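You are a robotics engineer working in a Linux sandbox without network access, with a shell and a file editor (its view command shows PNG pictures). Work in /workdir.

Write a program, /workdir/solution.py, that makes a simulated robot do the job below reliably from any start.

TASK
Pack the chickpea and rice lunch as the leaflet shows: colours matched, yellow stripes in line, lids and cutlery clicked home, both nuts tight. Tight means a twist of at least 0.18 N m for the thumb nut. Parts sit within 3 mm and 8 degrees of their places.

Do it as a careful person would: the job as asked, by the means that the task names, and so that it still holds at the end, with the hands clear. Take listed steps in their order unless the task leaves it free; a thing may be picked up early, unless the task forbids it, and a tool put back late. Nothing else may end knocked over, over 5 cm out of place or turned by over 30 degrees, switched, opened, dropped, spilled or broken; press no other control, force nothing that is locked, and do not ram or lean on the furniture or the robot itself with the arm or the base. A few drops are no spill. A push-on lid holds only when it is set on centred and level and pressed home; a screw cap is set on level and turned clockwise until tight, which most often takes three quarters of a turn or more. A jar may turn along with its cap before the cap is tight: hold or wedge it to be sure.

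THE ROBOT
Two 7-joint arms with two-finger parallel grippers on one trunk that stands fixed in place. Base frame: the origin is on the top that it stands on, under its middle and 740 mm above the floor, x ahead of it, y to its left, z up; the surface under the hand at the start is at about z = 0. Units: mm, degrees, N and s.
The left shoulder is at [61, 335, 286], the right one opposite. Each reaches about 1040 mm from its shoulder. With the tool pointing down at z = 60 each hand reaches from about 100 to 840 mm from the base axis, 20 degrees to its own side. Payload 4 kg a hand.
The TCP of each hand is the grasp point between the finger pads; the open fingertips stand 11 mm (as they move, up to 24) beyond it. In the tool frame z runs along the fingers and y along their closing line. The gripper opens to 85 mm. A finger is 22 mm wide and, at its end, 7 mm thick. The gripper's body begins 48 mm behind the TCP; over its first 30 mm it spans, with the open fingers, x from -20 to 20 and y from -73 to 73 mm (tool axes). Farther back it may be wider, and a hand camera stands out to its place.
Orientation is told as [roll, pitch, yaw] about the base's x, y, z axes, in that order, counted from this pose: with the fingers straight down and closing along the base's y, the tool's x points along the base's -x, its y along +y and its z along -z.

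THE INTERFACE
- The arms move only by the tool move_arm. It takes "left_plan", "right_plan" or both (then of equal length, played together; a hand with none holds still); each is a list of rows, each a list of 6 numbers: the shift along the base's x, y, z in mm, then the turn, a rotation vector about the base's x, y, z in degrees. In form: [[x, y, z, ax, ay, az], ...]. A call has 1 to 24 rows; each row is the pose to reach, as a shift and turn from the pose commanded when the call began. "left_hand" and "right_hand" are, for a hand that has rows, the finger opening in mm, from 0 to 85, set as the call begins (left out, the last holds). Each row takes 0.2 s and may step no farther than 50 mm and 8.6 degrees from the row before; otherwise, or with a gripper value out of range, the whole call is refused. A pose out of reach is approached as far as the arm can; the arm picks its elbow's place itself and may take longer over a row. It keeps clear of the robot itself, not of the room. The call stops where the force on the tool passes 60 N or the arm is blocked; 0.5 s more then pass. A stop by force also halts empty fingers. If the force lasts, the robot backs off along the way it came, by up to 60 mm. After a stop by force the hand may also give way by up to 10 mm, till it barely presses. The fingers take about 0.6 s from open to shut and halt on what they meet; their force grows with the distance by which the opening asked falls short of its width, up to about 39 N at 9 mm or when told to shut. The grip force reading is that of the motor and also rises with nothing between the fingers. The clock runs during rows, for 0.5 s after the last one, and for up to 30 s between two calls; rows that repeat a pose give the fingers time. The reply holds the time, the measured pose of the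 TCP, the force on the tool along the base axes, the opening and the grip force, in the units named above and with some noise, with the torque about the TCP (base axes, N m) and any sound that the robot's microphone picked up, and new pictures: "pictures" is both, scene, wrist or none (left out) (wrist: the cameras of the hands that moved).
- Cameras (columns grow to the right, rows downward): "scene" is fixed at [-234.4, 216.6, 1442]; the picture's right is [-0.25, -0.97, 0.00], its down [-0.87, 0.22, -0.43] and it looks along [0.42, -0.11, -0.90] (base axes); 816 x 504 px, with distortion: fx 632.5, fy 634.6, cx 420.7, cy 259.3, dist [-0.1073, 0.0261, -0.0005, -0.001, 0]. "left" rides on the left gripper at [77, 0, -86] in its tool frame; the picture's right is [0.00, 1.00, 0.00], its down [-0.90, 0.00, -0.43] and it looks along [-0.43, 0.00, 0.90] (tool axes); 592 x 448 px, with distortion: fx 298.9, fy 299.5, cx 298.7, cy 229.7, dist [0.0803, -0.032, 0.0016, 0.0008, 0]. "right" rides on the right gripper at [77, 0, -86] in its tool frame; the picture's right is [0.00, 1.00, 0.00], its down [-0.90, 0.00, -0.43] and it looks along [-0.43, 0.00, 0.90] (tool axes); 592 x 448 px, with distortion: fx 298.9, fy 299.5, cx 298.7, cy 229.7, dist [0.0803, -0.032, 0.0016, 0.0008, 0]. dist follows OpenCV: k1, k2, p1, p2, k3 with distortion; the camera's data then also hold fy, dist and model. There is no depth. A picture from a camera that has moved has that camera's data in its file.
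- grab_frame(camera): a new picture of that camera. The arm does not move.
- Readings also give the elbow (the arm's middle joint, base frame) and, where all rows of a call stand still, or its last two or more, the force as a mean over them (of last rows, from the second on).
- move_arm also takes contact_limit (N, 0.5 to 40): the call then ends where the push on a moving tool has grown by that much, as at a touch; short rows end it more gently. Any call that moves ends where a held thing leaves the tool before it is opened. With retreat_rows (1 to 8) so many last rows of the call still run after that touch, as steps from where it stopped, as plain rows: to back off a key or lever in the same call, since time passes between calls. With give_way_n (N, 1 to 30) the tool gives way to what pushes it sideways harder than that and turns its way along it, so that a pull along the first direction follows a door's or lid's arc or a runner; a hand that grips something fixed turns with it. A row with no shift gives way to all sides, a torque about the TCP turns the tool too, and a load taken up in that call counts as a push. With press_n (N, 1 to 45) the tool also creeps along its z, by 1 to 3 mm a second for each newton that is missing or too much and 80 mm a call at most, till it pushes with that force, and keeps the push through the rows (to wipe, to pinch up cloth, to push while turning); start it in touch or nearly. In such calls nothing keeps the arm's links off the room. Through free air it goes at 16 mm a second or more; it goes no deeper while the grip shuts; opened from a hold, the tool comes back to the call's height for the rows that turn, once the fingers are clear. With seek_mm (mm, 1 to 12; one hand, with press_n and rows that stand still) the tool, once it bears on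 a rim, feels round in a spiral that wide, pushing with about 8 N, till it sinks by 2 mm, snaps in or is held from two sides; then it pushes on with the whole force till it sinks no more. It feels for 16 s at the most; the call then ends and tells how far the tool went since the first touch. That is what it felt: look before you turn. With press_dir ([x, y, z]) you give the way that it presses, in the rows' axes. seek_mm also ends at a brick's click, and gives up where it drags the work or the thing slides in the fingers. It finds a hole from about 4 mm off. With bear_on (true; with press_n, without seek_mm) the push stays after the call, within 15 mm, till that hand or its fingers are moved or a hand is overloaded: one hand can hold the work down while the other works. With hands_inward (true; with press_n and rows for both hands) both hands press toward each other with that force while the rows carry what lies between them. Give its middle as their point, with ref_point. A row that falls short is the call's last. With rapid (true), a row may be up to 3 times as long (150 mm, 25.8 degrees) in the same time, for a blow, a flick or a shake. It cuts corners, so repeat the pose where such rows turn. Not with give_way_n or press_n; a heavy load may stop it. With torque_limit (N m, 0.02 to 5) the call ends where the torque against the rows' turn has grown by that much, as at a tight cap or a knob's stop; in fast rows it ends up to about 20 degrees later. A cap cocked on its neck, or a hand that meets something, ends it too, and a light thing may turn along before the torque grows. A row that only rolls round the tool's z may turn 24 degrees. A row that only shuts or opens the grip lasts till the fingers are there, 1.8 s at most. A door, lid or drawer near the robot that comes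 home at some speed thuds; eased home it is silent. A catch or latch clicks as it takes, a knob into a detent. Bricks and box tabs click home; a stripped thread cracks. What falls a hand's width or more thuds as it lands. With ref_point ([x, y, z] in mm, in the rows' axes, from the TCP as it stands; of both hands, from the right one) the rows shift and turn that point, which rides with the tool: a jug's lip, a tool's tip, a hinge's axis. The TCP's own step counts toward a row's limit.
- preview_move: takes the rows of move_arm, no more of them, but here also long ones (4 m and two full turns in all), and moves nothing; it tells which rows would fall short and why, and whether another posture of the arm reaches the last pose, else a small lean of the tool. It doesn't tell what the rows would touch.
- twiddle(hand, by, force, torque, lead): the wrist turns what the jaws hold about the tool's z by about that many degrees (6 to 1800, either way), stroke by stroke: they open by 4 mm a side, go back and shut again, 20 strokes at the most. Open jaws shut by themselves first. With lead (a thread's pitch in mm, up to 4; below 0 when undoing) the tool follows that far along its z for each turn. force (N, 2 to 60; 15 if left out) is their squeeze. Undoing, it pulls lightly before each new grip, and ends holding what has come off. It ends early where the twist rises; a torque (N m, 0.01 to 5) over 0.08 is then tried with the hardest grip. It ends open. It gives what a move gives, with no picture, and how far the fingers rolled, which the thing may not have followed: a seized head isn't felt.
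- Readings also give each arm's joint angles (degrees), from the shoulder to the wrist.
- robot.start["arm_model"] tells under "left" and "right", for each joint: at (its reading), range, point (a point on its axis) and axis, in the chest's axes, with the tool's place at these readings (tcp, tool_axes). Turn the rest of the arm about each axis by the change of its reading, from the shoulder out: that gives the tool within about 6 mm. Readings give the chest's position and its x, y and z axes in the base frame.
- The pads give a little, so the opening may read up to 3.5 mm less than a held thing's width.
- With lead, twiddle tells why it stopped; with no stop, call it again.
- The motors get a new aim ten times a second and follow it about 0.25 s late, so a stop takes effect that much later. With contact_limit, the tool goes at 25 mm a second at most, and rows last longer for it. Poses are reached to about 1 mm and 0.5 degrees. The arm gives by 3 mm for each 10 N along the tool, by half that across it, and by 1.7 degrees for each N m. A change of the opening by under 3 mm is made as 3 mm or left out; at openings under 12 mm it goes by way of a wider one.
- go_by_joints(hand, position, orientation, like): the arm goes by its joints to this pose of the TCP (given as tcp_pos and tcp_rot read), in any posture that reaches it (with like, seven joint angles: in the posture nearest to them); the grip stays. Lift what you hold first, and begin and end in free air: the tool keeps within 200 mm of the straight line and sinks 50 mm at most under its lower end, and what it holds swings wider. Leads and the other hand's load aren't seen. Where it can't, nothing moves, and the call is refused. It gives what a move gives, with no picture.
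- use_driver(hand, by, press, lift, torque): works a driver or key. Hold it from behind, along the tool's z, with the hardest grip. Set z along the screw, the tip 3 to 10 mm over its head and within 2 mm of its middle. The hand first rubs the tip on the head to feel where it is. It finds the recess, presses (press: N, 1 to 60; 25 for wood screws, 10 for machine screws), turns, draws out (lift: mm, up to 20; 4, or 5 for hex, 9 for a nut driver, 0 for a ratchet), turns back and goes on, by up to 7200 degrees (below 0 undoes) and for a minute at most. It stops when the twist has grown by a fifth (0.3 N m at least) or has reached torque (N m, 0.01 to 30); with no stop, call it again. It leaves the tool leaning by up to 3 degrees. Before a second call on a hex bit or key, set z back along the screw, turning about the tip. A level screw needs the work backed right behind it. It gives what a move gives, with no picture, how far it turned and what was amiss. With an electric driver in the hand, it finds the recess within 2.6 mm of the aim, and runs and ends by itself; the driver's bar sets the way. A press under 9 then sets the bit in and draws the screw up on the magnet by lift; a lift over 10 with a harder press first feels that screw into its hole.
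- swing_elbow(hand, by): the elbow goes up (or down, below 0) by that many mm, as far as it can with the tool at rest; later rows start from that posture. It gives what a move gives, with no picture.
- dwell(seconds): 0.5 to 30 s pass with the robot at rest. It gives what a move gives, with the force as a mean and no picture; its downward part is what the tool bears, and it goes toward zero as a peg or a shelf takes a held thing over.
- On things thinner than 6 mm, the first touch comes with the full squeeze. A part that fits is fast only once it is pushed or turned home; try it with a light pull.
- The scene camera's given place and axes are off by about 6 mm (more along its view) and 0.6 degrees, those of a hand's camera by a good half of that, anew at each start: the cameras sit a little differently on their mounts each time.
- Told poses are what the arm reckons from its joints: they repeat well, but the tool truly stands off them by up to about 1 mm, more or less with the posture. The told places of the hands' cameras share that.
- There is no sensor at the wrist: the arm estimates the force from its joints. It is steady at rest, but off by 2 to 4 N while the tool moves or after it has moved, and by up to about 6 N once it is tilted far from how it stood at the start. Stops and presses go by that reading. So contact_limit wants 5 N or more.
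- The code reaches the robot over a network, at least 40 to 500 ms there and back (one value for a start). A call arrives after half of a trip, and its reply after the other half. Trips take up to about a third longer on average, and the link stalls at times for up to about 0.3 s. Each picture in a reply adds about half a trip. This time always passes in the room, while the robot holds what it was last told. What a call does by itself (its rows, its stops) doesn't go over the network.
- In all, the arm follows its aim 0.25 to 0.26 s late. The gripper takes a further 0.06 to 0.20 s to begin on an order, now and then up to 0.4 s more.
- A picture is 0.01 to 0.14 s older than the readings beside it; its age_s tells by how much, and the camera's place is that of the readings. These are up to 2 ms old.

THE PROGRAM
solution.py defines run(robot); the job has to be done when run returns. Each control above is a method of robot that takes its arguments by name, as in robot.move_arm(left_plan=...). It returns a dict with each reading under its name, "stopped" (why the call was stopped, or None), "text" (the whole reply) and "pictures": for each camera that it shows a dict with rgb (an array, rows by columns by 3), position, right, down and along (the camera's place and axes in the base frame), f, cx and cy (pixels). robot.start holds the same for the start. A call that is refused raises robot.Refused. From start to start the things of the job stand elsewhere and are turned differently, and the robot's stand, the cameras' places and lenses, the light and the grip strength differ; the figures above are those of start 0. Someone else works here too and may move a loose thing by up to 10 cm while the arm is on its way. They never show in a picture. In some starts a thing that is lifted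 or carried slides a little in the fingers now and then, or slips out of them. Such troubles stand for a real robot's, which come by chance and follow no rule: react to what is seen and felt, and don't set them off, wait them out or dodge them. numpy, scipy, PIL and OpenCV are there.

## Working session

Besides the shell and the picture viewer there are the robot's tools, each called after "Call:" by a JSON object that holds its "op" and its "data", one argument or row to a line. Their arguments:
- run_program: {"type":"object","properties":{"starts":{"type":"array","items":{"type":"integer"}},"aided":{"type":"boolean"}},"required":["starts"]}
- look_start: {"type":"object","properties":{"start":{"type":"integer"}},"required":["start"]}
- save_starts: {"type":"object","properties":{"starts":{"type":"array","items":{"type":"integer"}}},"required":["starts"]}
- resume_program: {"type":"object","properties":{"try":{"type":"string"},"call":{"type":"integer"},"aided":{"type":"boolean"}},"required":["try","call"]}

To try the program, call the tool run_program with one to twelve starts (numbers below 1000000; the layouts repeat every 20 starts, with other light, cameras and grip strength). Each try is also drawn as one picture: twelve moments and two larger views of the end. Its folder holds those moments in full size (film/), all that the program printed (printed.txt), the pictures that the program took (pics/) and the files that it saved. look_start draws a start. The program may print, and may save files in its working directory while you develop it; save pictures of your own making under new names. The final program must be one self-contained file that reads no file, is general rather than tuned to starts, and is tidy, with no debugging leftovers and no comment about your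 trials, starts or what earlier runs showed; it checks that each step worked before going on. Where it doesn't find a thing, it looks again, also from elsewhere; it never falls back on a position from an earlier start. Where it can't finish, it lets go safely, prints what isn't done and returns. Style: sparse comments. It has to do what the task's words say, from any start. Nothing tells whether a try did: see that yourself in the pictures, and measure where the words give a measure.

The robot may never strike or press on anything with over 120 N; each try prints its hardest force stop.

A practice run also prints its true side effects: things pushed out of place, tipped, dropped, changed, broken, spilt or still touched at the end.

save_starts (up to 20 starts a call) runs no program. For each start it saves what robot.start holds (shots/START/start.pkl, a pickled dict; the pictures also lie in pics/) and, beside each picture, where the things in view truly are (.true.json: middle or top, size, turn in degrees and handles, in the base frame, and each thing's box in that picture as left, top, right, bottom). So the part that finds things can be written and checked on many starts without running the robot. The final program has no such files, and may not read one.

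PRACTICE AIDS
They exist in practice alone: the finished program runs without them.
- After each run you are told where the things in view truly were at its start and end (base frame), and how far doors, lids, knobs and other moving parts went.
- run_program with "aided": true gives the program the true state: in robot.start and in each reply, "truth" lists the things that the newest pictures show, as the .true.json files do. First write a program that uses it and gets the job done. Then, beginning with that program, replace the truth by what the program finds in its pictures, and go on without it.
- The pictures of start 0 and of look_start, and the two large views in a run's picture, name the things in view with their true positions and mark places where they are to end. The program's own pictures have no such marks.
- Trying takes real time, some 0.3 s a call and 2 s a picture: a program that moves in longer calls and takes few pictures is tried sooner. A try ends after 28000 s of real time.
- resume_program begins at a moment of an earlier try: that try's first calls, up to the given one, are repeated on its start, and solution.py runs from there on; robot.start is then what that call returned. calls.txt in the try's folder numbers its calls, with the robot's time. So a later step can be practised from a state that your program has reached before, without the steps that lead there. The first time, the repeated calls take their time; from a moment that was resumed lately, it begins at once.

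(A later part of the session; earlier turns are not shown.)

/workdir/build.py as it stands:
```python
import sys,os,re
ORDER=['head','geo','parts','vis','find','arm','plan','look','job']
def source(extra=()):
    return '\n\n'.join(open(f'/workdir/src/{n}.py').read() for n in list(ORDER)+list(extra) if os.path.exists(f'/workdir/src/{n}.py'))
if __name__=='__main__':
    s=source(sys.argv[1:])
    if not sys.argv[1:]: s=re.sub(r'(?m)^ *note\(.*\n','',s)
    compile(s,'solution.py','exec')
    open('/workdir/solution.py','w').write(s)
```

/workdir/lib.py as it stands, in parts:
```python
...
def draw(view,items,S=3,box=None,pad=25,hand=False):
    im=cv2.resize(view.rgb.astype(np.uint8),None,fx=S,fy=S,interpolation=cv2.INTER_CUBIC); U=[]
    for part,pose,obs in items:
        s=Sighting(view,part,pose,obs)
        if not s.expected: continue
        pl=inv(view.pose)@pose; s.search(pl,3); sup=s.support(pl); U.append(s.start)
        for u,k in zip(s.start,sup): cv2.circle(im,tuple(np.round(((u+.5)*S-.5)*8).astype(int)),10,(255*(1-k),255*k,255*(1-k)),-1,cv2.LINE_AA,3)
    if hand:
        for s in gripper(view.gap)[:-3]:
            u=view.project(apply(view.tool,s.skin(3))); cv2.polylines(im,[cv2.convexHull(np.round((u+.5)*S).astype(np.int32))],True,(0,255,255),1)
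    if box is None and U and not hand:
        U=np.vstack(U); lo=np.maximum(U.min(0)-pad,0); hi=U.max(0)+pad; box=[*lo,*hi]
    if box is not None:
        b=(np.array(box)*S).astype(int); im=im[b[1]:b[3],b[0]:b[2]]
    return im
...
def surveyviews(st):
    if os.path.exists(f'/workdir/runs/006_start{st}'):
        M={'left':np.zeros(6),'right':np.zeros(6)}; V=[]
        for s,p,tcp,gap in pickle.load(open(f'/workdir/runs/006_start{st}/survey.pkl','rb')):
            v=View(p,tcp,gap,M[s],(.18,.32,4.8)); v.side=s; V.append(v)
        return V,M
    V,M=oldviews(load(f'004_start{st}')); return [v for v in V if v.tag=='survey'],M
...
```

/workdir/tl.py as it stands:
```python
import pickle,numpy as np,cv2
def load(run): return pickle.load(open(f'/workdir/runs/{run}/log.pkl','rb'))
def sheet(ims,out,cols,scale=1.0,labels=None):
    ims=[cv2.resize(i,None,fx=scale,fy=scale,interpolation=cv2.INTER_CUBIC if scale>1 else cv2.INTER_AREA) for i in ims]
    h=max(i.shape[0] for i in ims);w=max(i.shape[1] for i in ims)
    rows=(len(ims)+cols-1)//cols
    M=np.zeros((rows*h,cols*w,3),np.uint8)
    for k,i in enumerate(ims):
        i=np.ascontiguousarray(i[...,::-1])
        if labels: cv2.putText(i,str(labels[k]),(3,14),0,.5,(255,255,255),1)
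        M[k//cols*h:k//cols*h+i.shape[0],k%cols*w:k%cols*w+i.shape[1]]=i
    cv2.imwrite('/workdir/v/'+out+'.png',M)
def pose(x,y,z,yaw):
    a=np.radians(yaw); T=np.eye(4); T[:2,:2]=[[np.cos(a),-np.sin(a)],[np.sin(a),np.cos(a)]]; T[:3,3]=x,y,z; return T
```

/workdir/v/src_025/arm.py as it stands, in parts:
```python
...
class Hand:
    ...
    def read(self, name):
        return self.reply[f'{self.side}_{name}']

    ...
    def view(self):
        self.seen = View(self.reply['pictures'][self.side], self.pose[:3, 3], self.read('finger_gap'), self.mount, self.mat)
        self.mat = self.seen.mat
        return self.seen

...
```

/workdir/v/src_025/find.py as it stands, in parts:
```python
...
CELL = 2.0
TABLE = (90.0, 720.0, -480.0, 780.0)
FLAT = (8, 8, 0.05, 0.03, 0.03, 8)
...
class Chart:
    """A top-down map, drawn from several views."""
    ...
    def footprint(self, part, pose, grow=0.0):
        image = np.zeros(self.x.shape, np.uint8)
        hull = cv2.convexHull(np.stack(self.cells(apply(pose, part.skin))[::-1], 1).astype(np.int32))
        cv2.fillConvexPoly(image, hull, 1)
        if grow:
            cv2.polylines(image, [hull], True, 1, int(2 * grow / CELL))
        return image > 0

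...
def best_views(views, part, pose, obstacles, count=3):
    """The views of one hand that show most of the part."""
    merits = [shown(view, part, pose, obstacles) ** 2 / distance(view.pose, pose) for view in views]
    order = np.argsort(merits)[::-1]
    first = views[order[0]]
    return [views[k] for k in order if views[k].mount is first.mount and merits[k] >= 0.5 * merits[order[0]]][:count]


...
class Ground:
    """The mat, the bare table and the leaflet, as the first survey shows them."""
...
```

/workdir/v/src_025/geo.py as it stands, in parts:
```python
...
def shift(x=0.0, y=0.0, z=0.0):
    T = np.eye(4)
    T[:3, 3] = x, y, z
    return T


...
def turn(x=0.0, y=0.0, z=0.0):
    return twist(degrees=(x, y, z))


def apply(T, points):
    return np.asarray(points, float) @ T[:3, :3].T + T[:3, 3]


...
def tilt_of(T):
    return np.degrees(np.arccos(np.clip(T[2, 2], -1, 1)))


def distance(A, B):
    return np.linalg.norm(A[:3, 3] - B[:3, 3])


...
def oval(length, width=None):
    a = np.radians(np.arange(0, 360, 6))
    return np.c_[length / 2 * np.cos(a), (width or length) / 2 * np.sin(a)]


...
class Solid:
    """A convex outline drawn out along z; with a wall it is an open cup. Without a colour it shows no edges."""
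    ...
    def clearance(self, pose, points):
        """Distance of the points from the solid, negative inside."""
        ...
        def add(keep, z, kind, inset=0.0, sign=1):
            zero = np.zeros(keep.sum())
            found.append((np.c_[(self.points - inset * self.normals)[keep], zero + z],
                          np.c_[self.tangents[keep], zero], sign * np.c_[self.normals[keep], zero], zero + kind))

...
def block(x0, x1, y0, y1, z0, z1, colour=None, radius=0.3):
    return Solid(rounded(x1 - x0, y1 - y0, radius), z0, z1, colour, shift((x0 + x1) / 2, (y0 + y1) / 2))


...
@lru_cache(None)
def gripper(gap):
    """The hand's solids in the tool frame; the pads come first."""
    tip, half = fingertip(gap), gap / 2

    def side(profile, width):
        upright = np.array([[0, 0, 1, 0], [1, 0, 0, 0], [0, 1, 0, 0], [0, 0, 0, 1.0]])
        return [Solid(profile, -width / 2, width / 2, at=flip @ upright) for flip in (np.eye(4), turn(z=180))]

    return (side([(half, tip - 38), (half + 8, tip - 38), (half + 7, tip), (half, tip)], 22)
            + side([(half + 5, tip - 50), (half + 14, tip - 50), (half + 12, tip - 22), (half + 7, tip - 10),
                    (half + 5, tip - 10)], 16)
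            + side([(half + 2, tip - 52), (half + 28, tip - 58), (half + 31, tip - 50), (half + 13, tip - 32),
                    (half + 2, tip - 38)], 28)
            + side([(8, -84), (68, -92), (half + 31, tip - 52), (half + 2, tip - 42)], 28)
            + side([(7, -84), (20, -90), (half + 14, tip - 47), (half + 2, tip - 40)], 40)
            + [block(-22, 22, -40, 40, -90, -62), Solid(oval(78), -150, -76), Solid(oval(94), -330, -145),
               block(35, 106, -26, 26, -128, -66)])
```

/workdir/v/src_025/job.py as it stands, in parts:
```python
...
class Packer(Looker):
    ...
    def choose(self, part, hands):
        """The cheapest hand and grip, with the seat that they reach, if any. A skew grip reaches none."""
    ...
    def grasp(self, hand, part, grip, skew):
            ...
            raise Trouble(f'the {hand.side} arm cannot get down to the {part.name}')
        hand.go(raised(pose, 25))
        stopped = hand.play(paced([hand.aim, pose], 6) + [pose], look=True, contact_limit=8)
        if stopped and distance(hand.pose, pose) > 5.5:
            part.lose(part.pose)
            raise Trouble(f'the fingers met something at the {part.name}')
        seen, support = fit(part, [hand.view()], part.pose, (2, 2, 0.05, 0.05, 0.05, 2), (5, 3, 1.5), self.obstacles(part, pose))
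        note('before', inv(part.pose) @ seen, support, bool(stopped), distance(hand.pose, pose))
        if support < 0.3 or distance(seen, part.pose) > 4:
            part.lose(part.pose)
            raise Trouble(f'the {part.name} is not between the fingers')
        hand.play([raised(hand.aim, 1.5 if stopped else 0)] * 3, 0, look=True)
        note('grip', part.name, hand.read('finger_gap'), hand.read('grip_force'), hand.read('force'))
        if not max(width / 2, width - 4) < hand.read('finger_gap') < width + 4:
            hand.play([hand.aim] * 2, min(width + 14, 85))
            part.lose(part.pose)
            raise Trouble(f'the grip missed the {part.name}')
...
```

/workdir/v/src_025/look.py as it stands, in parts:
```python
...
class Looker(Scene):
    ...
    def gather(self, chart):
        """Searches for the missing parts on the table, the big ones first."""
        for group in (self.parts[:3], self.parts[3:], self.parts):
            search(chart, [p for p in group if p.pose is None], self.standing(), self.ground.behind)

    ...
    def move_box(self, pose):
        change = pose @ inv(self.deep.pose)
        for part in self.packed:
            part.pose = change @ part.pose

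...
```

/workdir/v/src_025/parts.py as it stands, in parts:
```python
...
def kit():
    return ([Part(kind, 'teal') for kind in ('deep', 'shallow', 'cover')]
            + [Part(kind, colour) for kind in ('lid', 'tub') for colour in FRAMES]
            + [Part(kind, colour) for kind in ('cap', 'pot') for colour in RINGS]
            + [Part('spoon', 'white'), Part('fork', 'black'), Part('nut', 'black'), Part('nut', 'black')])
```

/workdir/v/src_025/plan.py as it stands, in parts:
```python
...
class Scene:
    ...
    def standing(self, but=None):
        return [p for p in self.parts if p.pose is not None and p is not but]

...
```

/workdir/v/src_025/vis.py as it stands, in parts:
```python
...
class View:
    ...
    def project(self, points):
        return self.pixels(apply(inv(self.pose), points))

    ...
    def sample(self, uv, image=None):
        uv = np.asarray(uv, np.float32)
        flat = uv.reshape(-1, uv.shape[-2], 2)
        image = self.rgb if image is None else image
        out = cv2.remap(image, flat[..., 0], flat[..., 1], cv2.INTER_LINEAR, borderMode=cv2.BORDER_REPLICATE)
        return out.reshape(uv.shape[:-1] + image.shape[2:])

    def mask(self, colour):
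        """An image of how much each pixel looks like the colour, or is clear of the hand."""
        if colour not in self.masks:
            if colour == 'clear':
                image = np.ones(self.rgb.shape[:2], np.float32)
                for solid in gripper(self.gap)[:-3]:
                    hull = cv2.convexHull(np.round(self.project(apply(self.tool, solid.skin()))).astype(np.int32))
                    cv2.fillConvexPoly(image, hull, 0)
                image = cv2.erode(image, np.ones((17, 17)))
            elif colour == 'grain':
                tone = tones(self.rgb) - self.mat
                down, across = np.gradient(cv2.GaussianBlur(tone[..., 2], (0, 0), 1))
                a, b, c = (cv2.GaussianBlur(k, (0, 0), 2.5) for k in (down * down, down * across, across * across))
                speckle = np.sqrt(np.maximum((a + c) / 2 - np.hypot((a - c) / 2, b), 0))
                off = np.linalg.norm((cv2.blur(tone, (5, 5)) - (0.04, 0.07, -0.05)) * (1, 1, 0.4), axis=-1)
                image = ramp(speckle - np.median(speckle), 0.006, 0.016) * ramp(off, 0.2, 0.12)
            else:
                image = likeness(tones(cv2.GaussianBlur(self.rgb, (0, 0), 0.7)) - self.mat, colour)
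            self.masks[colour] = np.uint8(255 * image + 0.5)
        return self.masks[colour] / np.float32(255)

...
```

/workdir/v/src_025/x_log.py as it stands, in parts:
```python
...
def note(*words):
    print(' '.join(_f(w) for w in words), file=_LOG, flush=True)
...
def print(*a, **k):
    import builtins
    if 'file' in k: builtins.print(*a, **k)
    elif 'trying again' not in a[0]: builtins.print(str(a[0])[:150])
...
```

View /workdir/v/a.png

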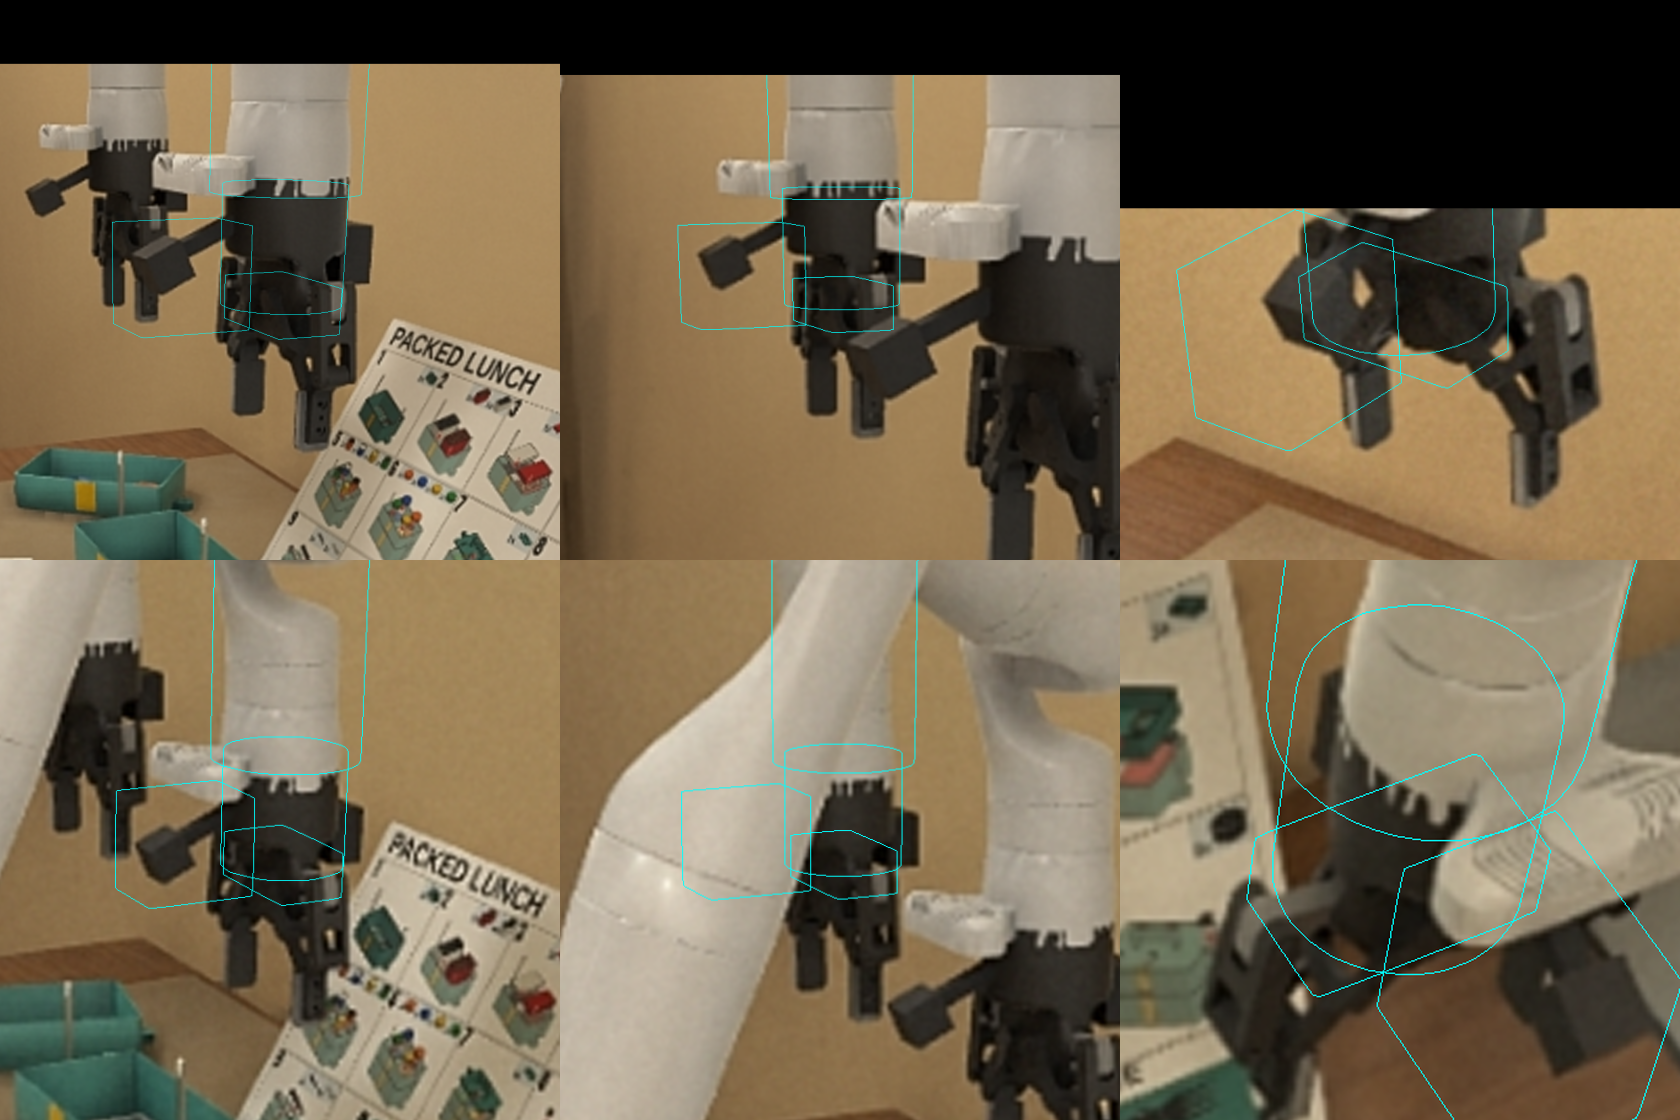

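```bash
cd /workdir; python3 - <<'EOF'
def sub(f,a,b,n=1):
    s=open(f).read(); assert s.count(a)==n,(f,a,s.count(a)); open(f,'w').write(s.replace(a,b))
sub('src/geo.py','''def gripper(gap):
    """The hand's solids in the tool frame; the pads come first."""''','''def fingers(gap):
    """The solids of the hand that its camera can see, in the tool frame."""''')
sub('src/geo.py','''            + [block(-22, 22, -40, 40, -90, -62), Solid(oval(78), -150, -76), Solid(oval(94), -330, -145),
               block(35, 106, -26, 26, -128, -66)])''','''            + [block(-22, 22, -40, 40, -90, -62)])


@lru_cache(None)
def gripper(gap):
    return fingers(gap) + [Solid(oval(78), -150, -76), Solid(oval(94), -330, -145), block(35, 106, -26, 26, -128, -66),
                           block(-58, -30, -15, 15, -128, -85), block(30, 70, -46, 46, -172, -145)]''')
sub('src/vis.py','gripper(self.gap)[:-3]','fingers(self.gap)',2)
sub('lib.py','gripper(view.gap)[:-3]','fingers(view.gap)')
sub('src/job.py','if support < 0.3 or distance(seen, part.pose) > 4:','if support < 0.3 and tilt_of(skew) < 1 or distance(seen, part.pose) > 4:')
sub('src/find.py','TABLE = (90.0, 720.0, -480.0, 780.0)','TABLE = (20.0, 720.0, -560.0, 820.0)')
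EOF
cat t4.py; cat > t19.py <<'EOF'
from lib import *
import sys
from multiprocessing import Pool
class R: 
    start=pickle.load(open('shots/0/start.pkl','rb'))
V,M=surveyviews(0); G=Ground(Chart(V))
def one(a):
    name,yaw,ys=a
    J=Packer(R); J.ground=G; J.fixtures+=G.leaflet; J.deep.pose=shift(473,160,6)@turn(z=-90)
    part=next(p for p in J.parts if p.name==name); J.setting=lambda *a:(0,None)
    out=[f'{name} yaw {yaw} y from {ys[0]} step 40']
    for x in (170,140,110,80,50):
        row=''
        for y in ys:
            part.pose=shift(x,y,0)@turn(z=yaw)
            if min(s.clearance(at,apply(part.pose,part.skin)).min() for s,at in J.fixtures)<5: row+='#'; continue
            c=J.choose(part,J.hands); row+='.' if c.cost==np.inf else '%x'%min(15,int(c.cost))
        out.append(f'{x:4d} {row}')
    return '\n'.join(out)
if __name__=='__main__':
    lo=list(range(-480,420,40)); hi=list(range(60,760,40))
    for r in Pool(2).imap(one,[('green cap',0,lo),('green pot',0,lo),('red lid',0,hi),('red lid',90,hi),('red lid',45,hi),('red tub',0,hi),('red tub',90,hi),('spoon',0,lo),('spoon',90,lo)]): print(r,flush=True)
EOF
timeout 570 python3 t19.py
```

```text
from lib import *
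import sys
ims=[]
for st in map(int,sys.argv[1:]):
    V,M=surveyviews(st); T=truth(st); t0=time.time()
    C=Chart(V); G=Ground(C); K=kit(); known=[]
    for grp in (K[:3],K[3:],K):
        known+=search(C,[p for p in grp if p.pose is None],known,G.behind)
    bad=[]
    for p in K:
        if p.pose is None: bad.append('MISS '+p.name); continue
        if p.name in T and p.name!='nut':
            t=T[p.name]; e=np.hypot(*(apply(p.pose,(0,0,p.height/2))[:2]-t['centre'][:2])); dy=wrap(yaw_of(p.pose)-t['yaw'],p.period) if p.period else 0
            if e>9 or abs(dy)>5: bad.append(f'{p.name} e{e:.0f} y{dy:.0f}')
        if p.merit<0.75: bad.append(f'({p.name} {p.merit:.2f})')
    print(st,f'{time.time()-t0:.1f}s',np.round(getattr(G,'foot',0)),bad)
    im=np.stack([G.mat*90+G.bare*160,G.mat*90+G.bare*60,G.behind*160],-1).astype(np.uint8)
    for p in known: im[C.footprint(p,p.pose)]+=np.array([0,100,90],np.uint8)
    ims.append(im[::-1,::-1])
    pickle.dump(([(p.name,p.pose) for p in K]),open(f'v/found{st}.pkl','wb'))
sheet(ims,'a'+sys.argv[1],4,0.7)
green cap yaw 0 y from -480 step 40
 170 55552233220212222122455
 140 56553243320000011122354
 110 568###3332000000122###7
  80 56####5433111111123####
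  50 67####5223222222223####
green pot yaw 0 y from -480 step 40
 170 33332211000000000112233
 140 34433221100000001122333
 110 346###2110000000112###5
  80 45####2211111111122####
  50 45####3221111111223####
red lid yaw 0 y from 60 step 40
 170 222334589653210102
 140 01212####543221101
 110 00233#####44321220
  80 22345#####65443333
  50 .....#####........
red lid yaw 90 y from 60 step 40
 170 122322455443320001
 140 02112####544321002
 110 00123####864421120
  80 11223####976432332
  50 22246####..7542444
red lid yaw 45 y from 60 step 40
 170 222222#53456310102
 140 02112###644.522020
 110 00122####.56.41120
  80 1113######.8..3433
  50 42222#####.....544
red tub yaw 0 y from 60 step 40
 170 000112355432210000
 140 000123###433210000
 110 00113#####43321000
  80 22235#####55432222
  50 .....#####........
red tub yaw 90 y from 60 step 40
 170 000112244433210000
 140 00012####444310000
 110 00122####554321000
  80 11123####765431111
  50 11235####..6532211
spoon yaw 0 y from -480 step 40
 170 667##344220020021223##6
 140 777###5432000001123###6
 110 6..###5543111111433###.
  80 ...###.34312221243.###.
  50 ...###.43224442234.###.
spoon yaw 90 y from -480 step 40
 170 45674323322012022322367
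 140 5578.6341220020121235.8
 110 46#####53320000011#####
  80 5######75432222235#####
  50 .######...........#####
```

```bash
cd /workdir; cat > t20.py <<'EOF'
from lib import *
import sys
from multiprocessing import Pool
class R: 
    start=pickle.load(open('shots/0/start.pkl','rb'))
def one(st):
    V,M=surveyviews(st); J=Packer(R); t0=time.time(); J.ground=G=Ground(Chart(V)); J.gather(G.chart if G.chart.views else Chart(V))
    F=pickle.load(open(f'v/found{st}.pkl','rb')); bad=[]
    for p in J.parts:
        if p.pose is None: bad.append('MISS '+p.name); continue
        e=min(distance(p.pose,q) for n,q in F if n==p.name)
        if e>6: bad.append(f'{p.name} {e:.0f}')
    im=np.stack([G.mat*90+G.bare*160,G.mat*90+G.bare*60,G.behind*160],-1).astype(np.uint8)
    for p in J.standing(): im[G.chart.footprint(p,p.pose)]+=np.array([0,100,90],np.uint8)
    return f'{st} {time.time()-t0:.0f}s {bad} {G.leaflet[0][0].outline[0,0]:.0f} {G.leaflet[0][0].low:.0f} {G.leaflet[0][0].high:.0f}',im[::-1,::-1]
if __name__=='__main__':
    ims=[]
    for r,im in Pool(2).imap(one,range(20)): print(r,flush=True); ims.append(im)
    sheet(ims,'a',4,0.6)
EOF
timeout 570 python3 t20.py; grep -n "ground.chart" src/*.py
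```

```text
0 12s [] 568 -50 378
1 12s [] 564 -154 268
2 12s [] 564 -152 272
3 12s [] 568 -152 276
4 11s [] 558 -150 276
5 12s [] 568 -154 272
6 12s [] 512 -218 216
7 11s [] 568 -156 274
8 12s [] 570 -190 240
9 12s [] 564 -156 270
10 12s [] 568 -194 226
11 11s [] 516 -96 334
12 11s [] 572 -154 272
13 11s [] 566 -148 272
14 12s [] 570 -158 276
15 11s [] 568 -44 378
16 11s [] 566 -94 332
17 11s [] 566 -184 244
18 11s [] 566 -156 272
19 11s [] 562 -98 330
src/job.py:68:        part, chart = hand.load, self.ground.chart
src/look.py:67:        self.gather(self.ground.chart)
src/look.py:142:        on_mat = self.ground.mat[self.ground.chart.footprint(part, part.pose, 8)].all()
```

View /workdir/v/a.png

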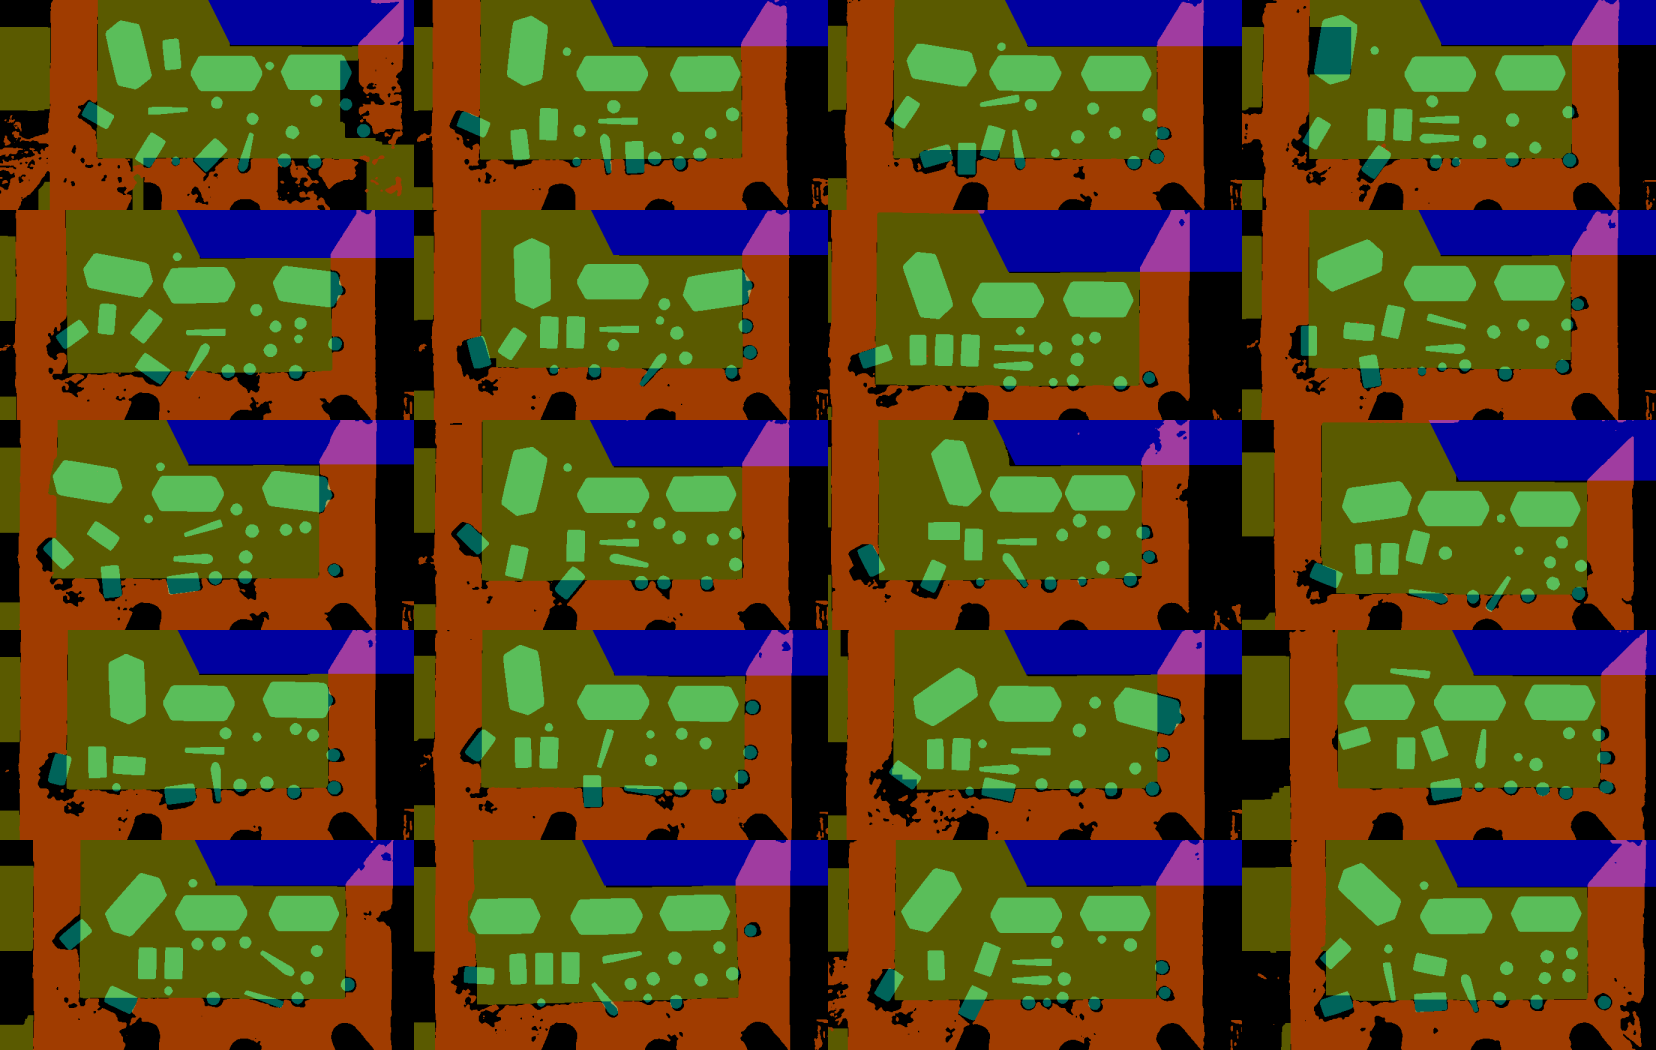

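```bash
cd /workdir; python3 - <<'EOF'
def sub(f,a,b,n=1):
    s=open(f).read(); assert s.count(a)==n,(f,a,s.count(a)); open(f,'w').write(s.replace(a,b))
sub('src/look.py','        self.gather(self.ground.chart)\n','')
EOF
python3 - <<'EOF'
from lib import *
ims=[]
for st in range(20):
    V,M=surveyviews(st); F=pickle.load(open(f'v/found{st}.pkl','rb')); K=kit(); row=[]
    for p,(n,q) in zip(K[:3],F):
        v=best_views(V,p,q,())[0]
        x,y=np.meshgrid(np.arange(-120,120,1.7),np.arange(65,-65,-1.7))
        P=apply(q,np.stack([x,y,np.full_like(x,10)],-1))
        row.append(np.uint8(v.sample(v.project(P))))
    ims.append(np.hstack(row))
sheet(ims,'a',4)
EOF
```

```text
(no output)
```

View /workdir/v/a.png

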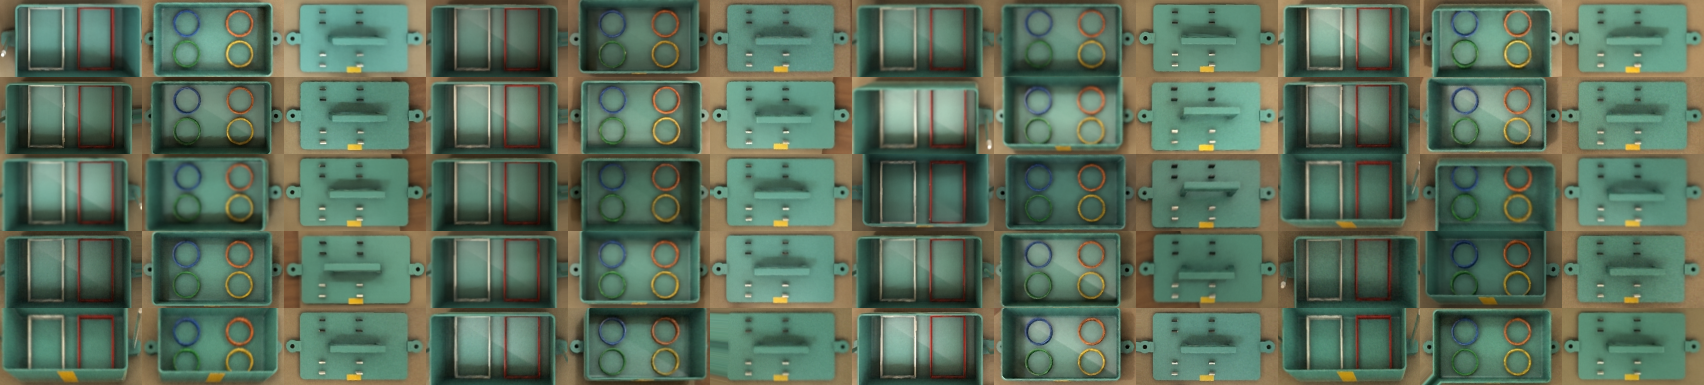

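```bash
cd /workdir; timeout 570 python3 t7.py | sed -E 's/ [a-z]+ [a-z]+:[2-4]\.[0-9][lr][0-9+]+\[[^]]*\]//g'; cat > src/x_fault.py <<'EOF'
_P2 = Packer
class Packer(_P2):
    done = set()
    def nudge(s, tag):
        pick = int(abs(s.robot.start['left_tcp_pos'][0]) * 10) % 2
        if tag in (('tub', 'cap', 'tight'), ('shallow', 'nut', 'fork'))[pick] and tag not in s.done:
            s.done.add(tag); note('FAULT box', tag)
            s.move_box(shift(-45, 30 - 60 * pick) @ s.deep.pose @ turn(z=12))
    def deliver(s, hand):
        if not s.set_aside: s.nudge(hand.load.kind)
        return super().deliver(hand)
    def tighten(s, nut):
        s.nudge('tight')
        return super().tighten(nut)
EOF
python3 build.py x_log x_fault; python3 - <<'EOF'
import pickle
print({st:int(abs(pickle.load(open(f'/workdir/shots/{st}/start.pkl','rb'))['left_tcp_pos'][0])*10)%2 for st in range(20)})
EOF
```

```text
0 51s nut:9.3r10+0[499 -80] nut:10.0r20+0[183 233]
1 45s nut:11.5r30+0[184 277]
2 51s red tub:6.0l20+0[199 457] white lid:6.5l40+0[191 356] nut:10.3l20+0[564 241]
3 51s red tub:6.5r20+0[182 370] nut:9.2r10+0[182 105] fork:2.7r10+0[320 161]
4 48s white lid:7.4l40+0[190 310] nut:10.0l10+6[563 229]
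5 45s nut:14.0r40+12[192 350] spoon:2.6r0+0[186  21]
6 53s red lid:5.8l10+0[252 432] nut:9.2r10+0[316 179]
7 40s red lid:7.2l30+0[182 392] nut:10.2r10+7[183 220]
8 43s red lid:5.8l30+0[181 448] white lid:7.8r30+0[175 207] nut:9.5l10+0[563 285] fork:2.7l10+0[356 142]
9 62s nut:9.2l10+0[373  95]
10 47s red tub:5.9l20+0[199 468] nut:9.8l0+12[186 -27] nut:10.9r20+6[180 311]
11 41s spoon:12.5r20+9[133 200]
12 34s nut:11.3l30+0[194 432]
13 41s fork:2.5r10+0[323 182] spoon:3.2r0+0[186  54]
14 37s white lid:5.2r30+0[188 251] nut:14.5r40+12[186 346]
15 58s yellow cap:5.3l20+0[ 178 -261]
16 58s red tub:12.2l30+0[190 415] nut:9.0r10+0[216 258] nut:9.4l10+0[575 176]
17 42s nut:11.0r30+0[177 395] spoon:2.7r0+0[187 184]
18 45s nut:9.9r10+0[180  89]
19 26s red tub:6.6l20+0[174 504] red lid:6.1r10+0[180 190] green cap:5.1l30+0[ 177 -388] nut:2.6l0+0[356 331] fork:4.8r10+0[245 325]
{0: 1, 1: 0, 2: 1, 3: 0, 4: 1, 5: 1, 6: 1, 7: 0, 8: 0, 9: 1, 10: 0, 11: 1, 12: 0, 13: 0, 14: 0, 15: 0, 16: 0, 17: 1, 18: 0, 19: 0}
```

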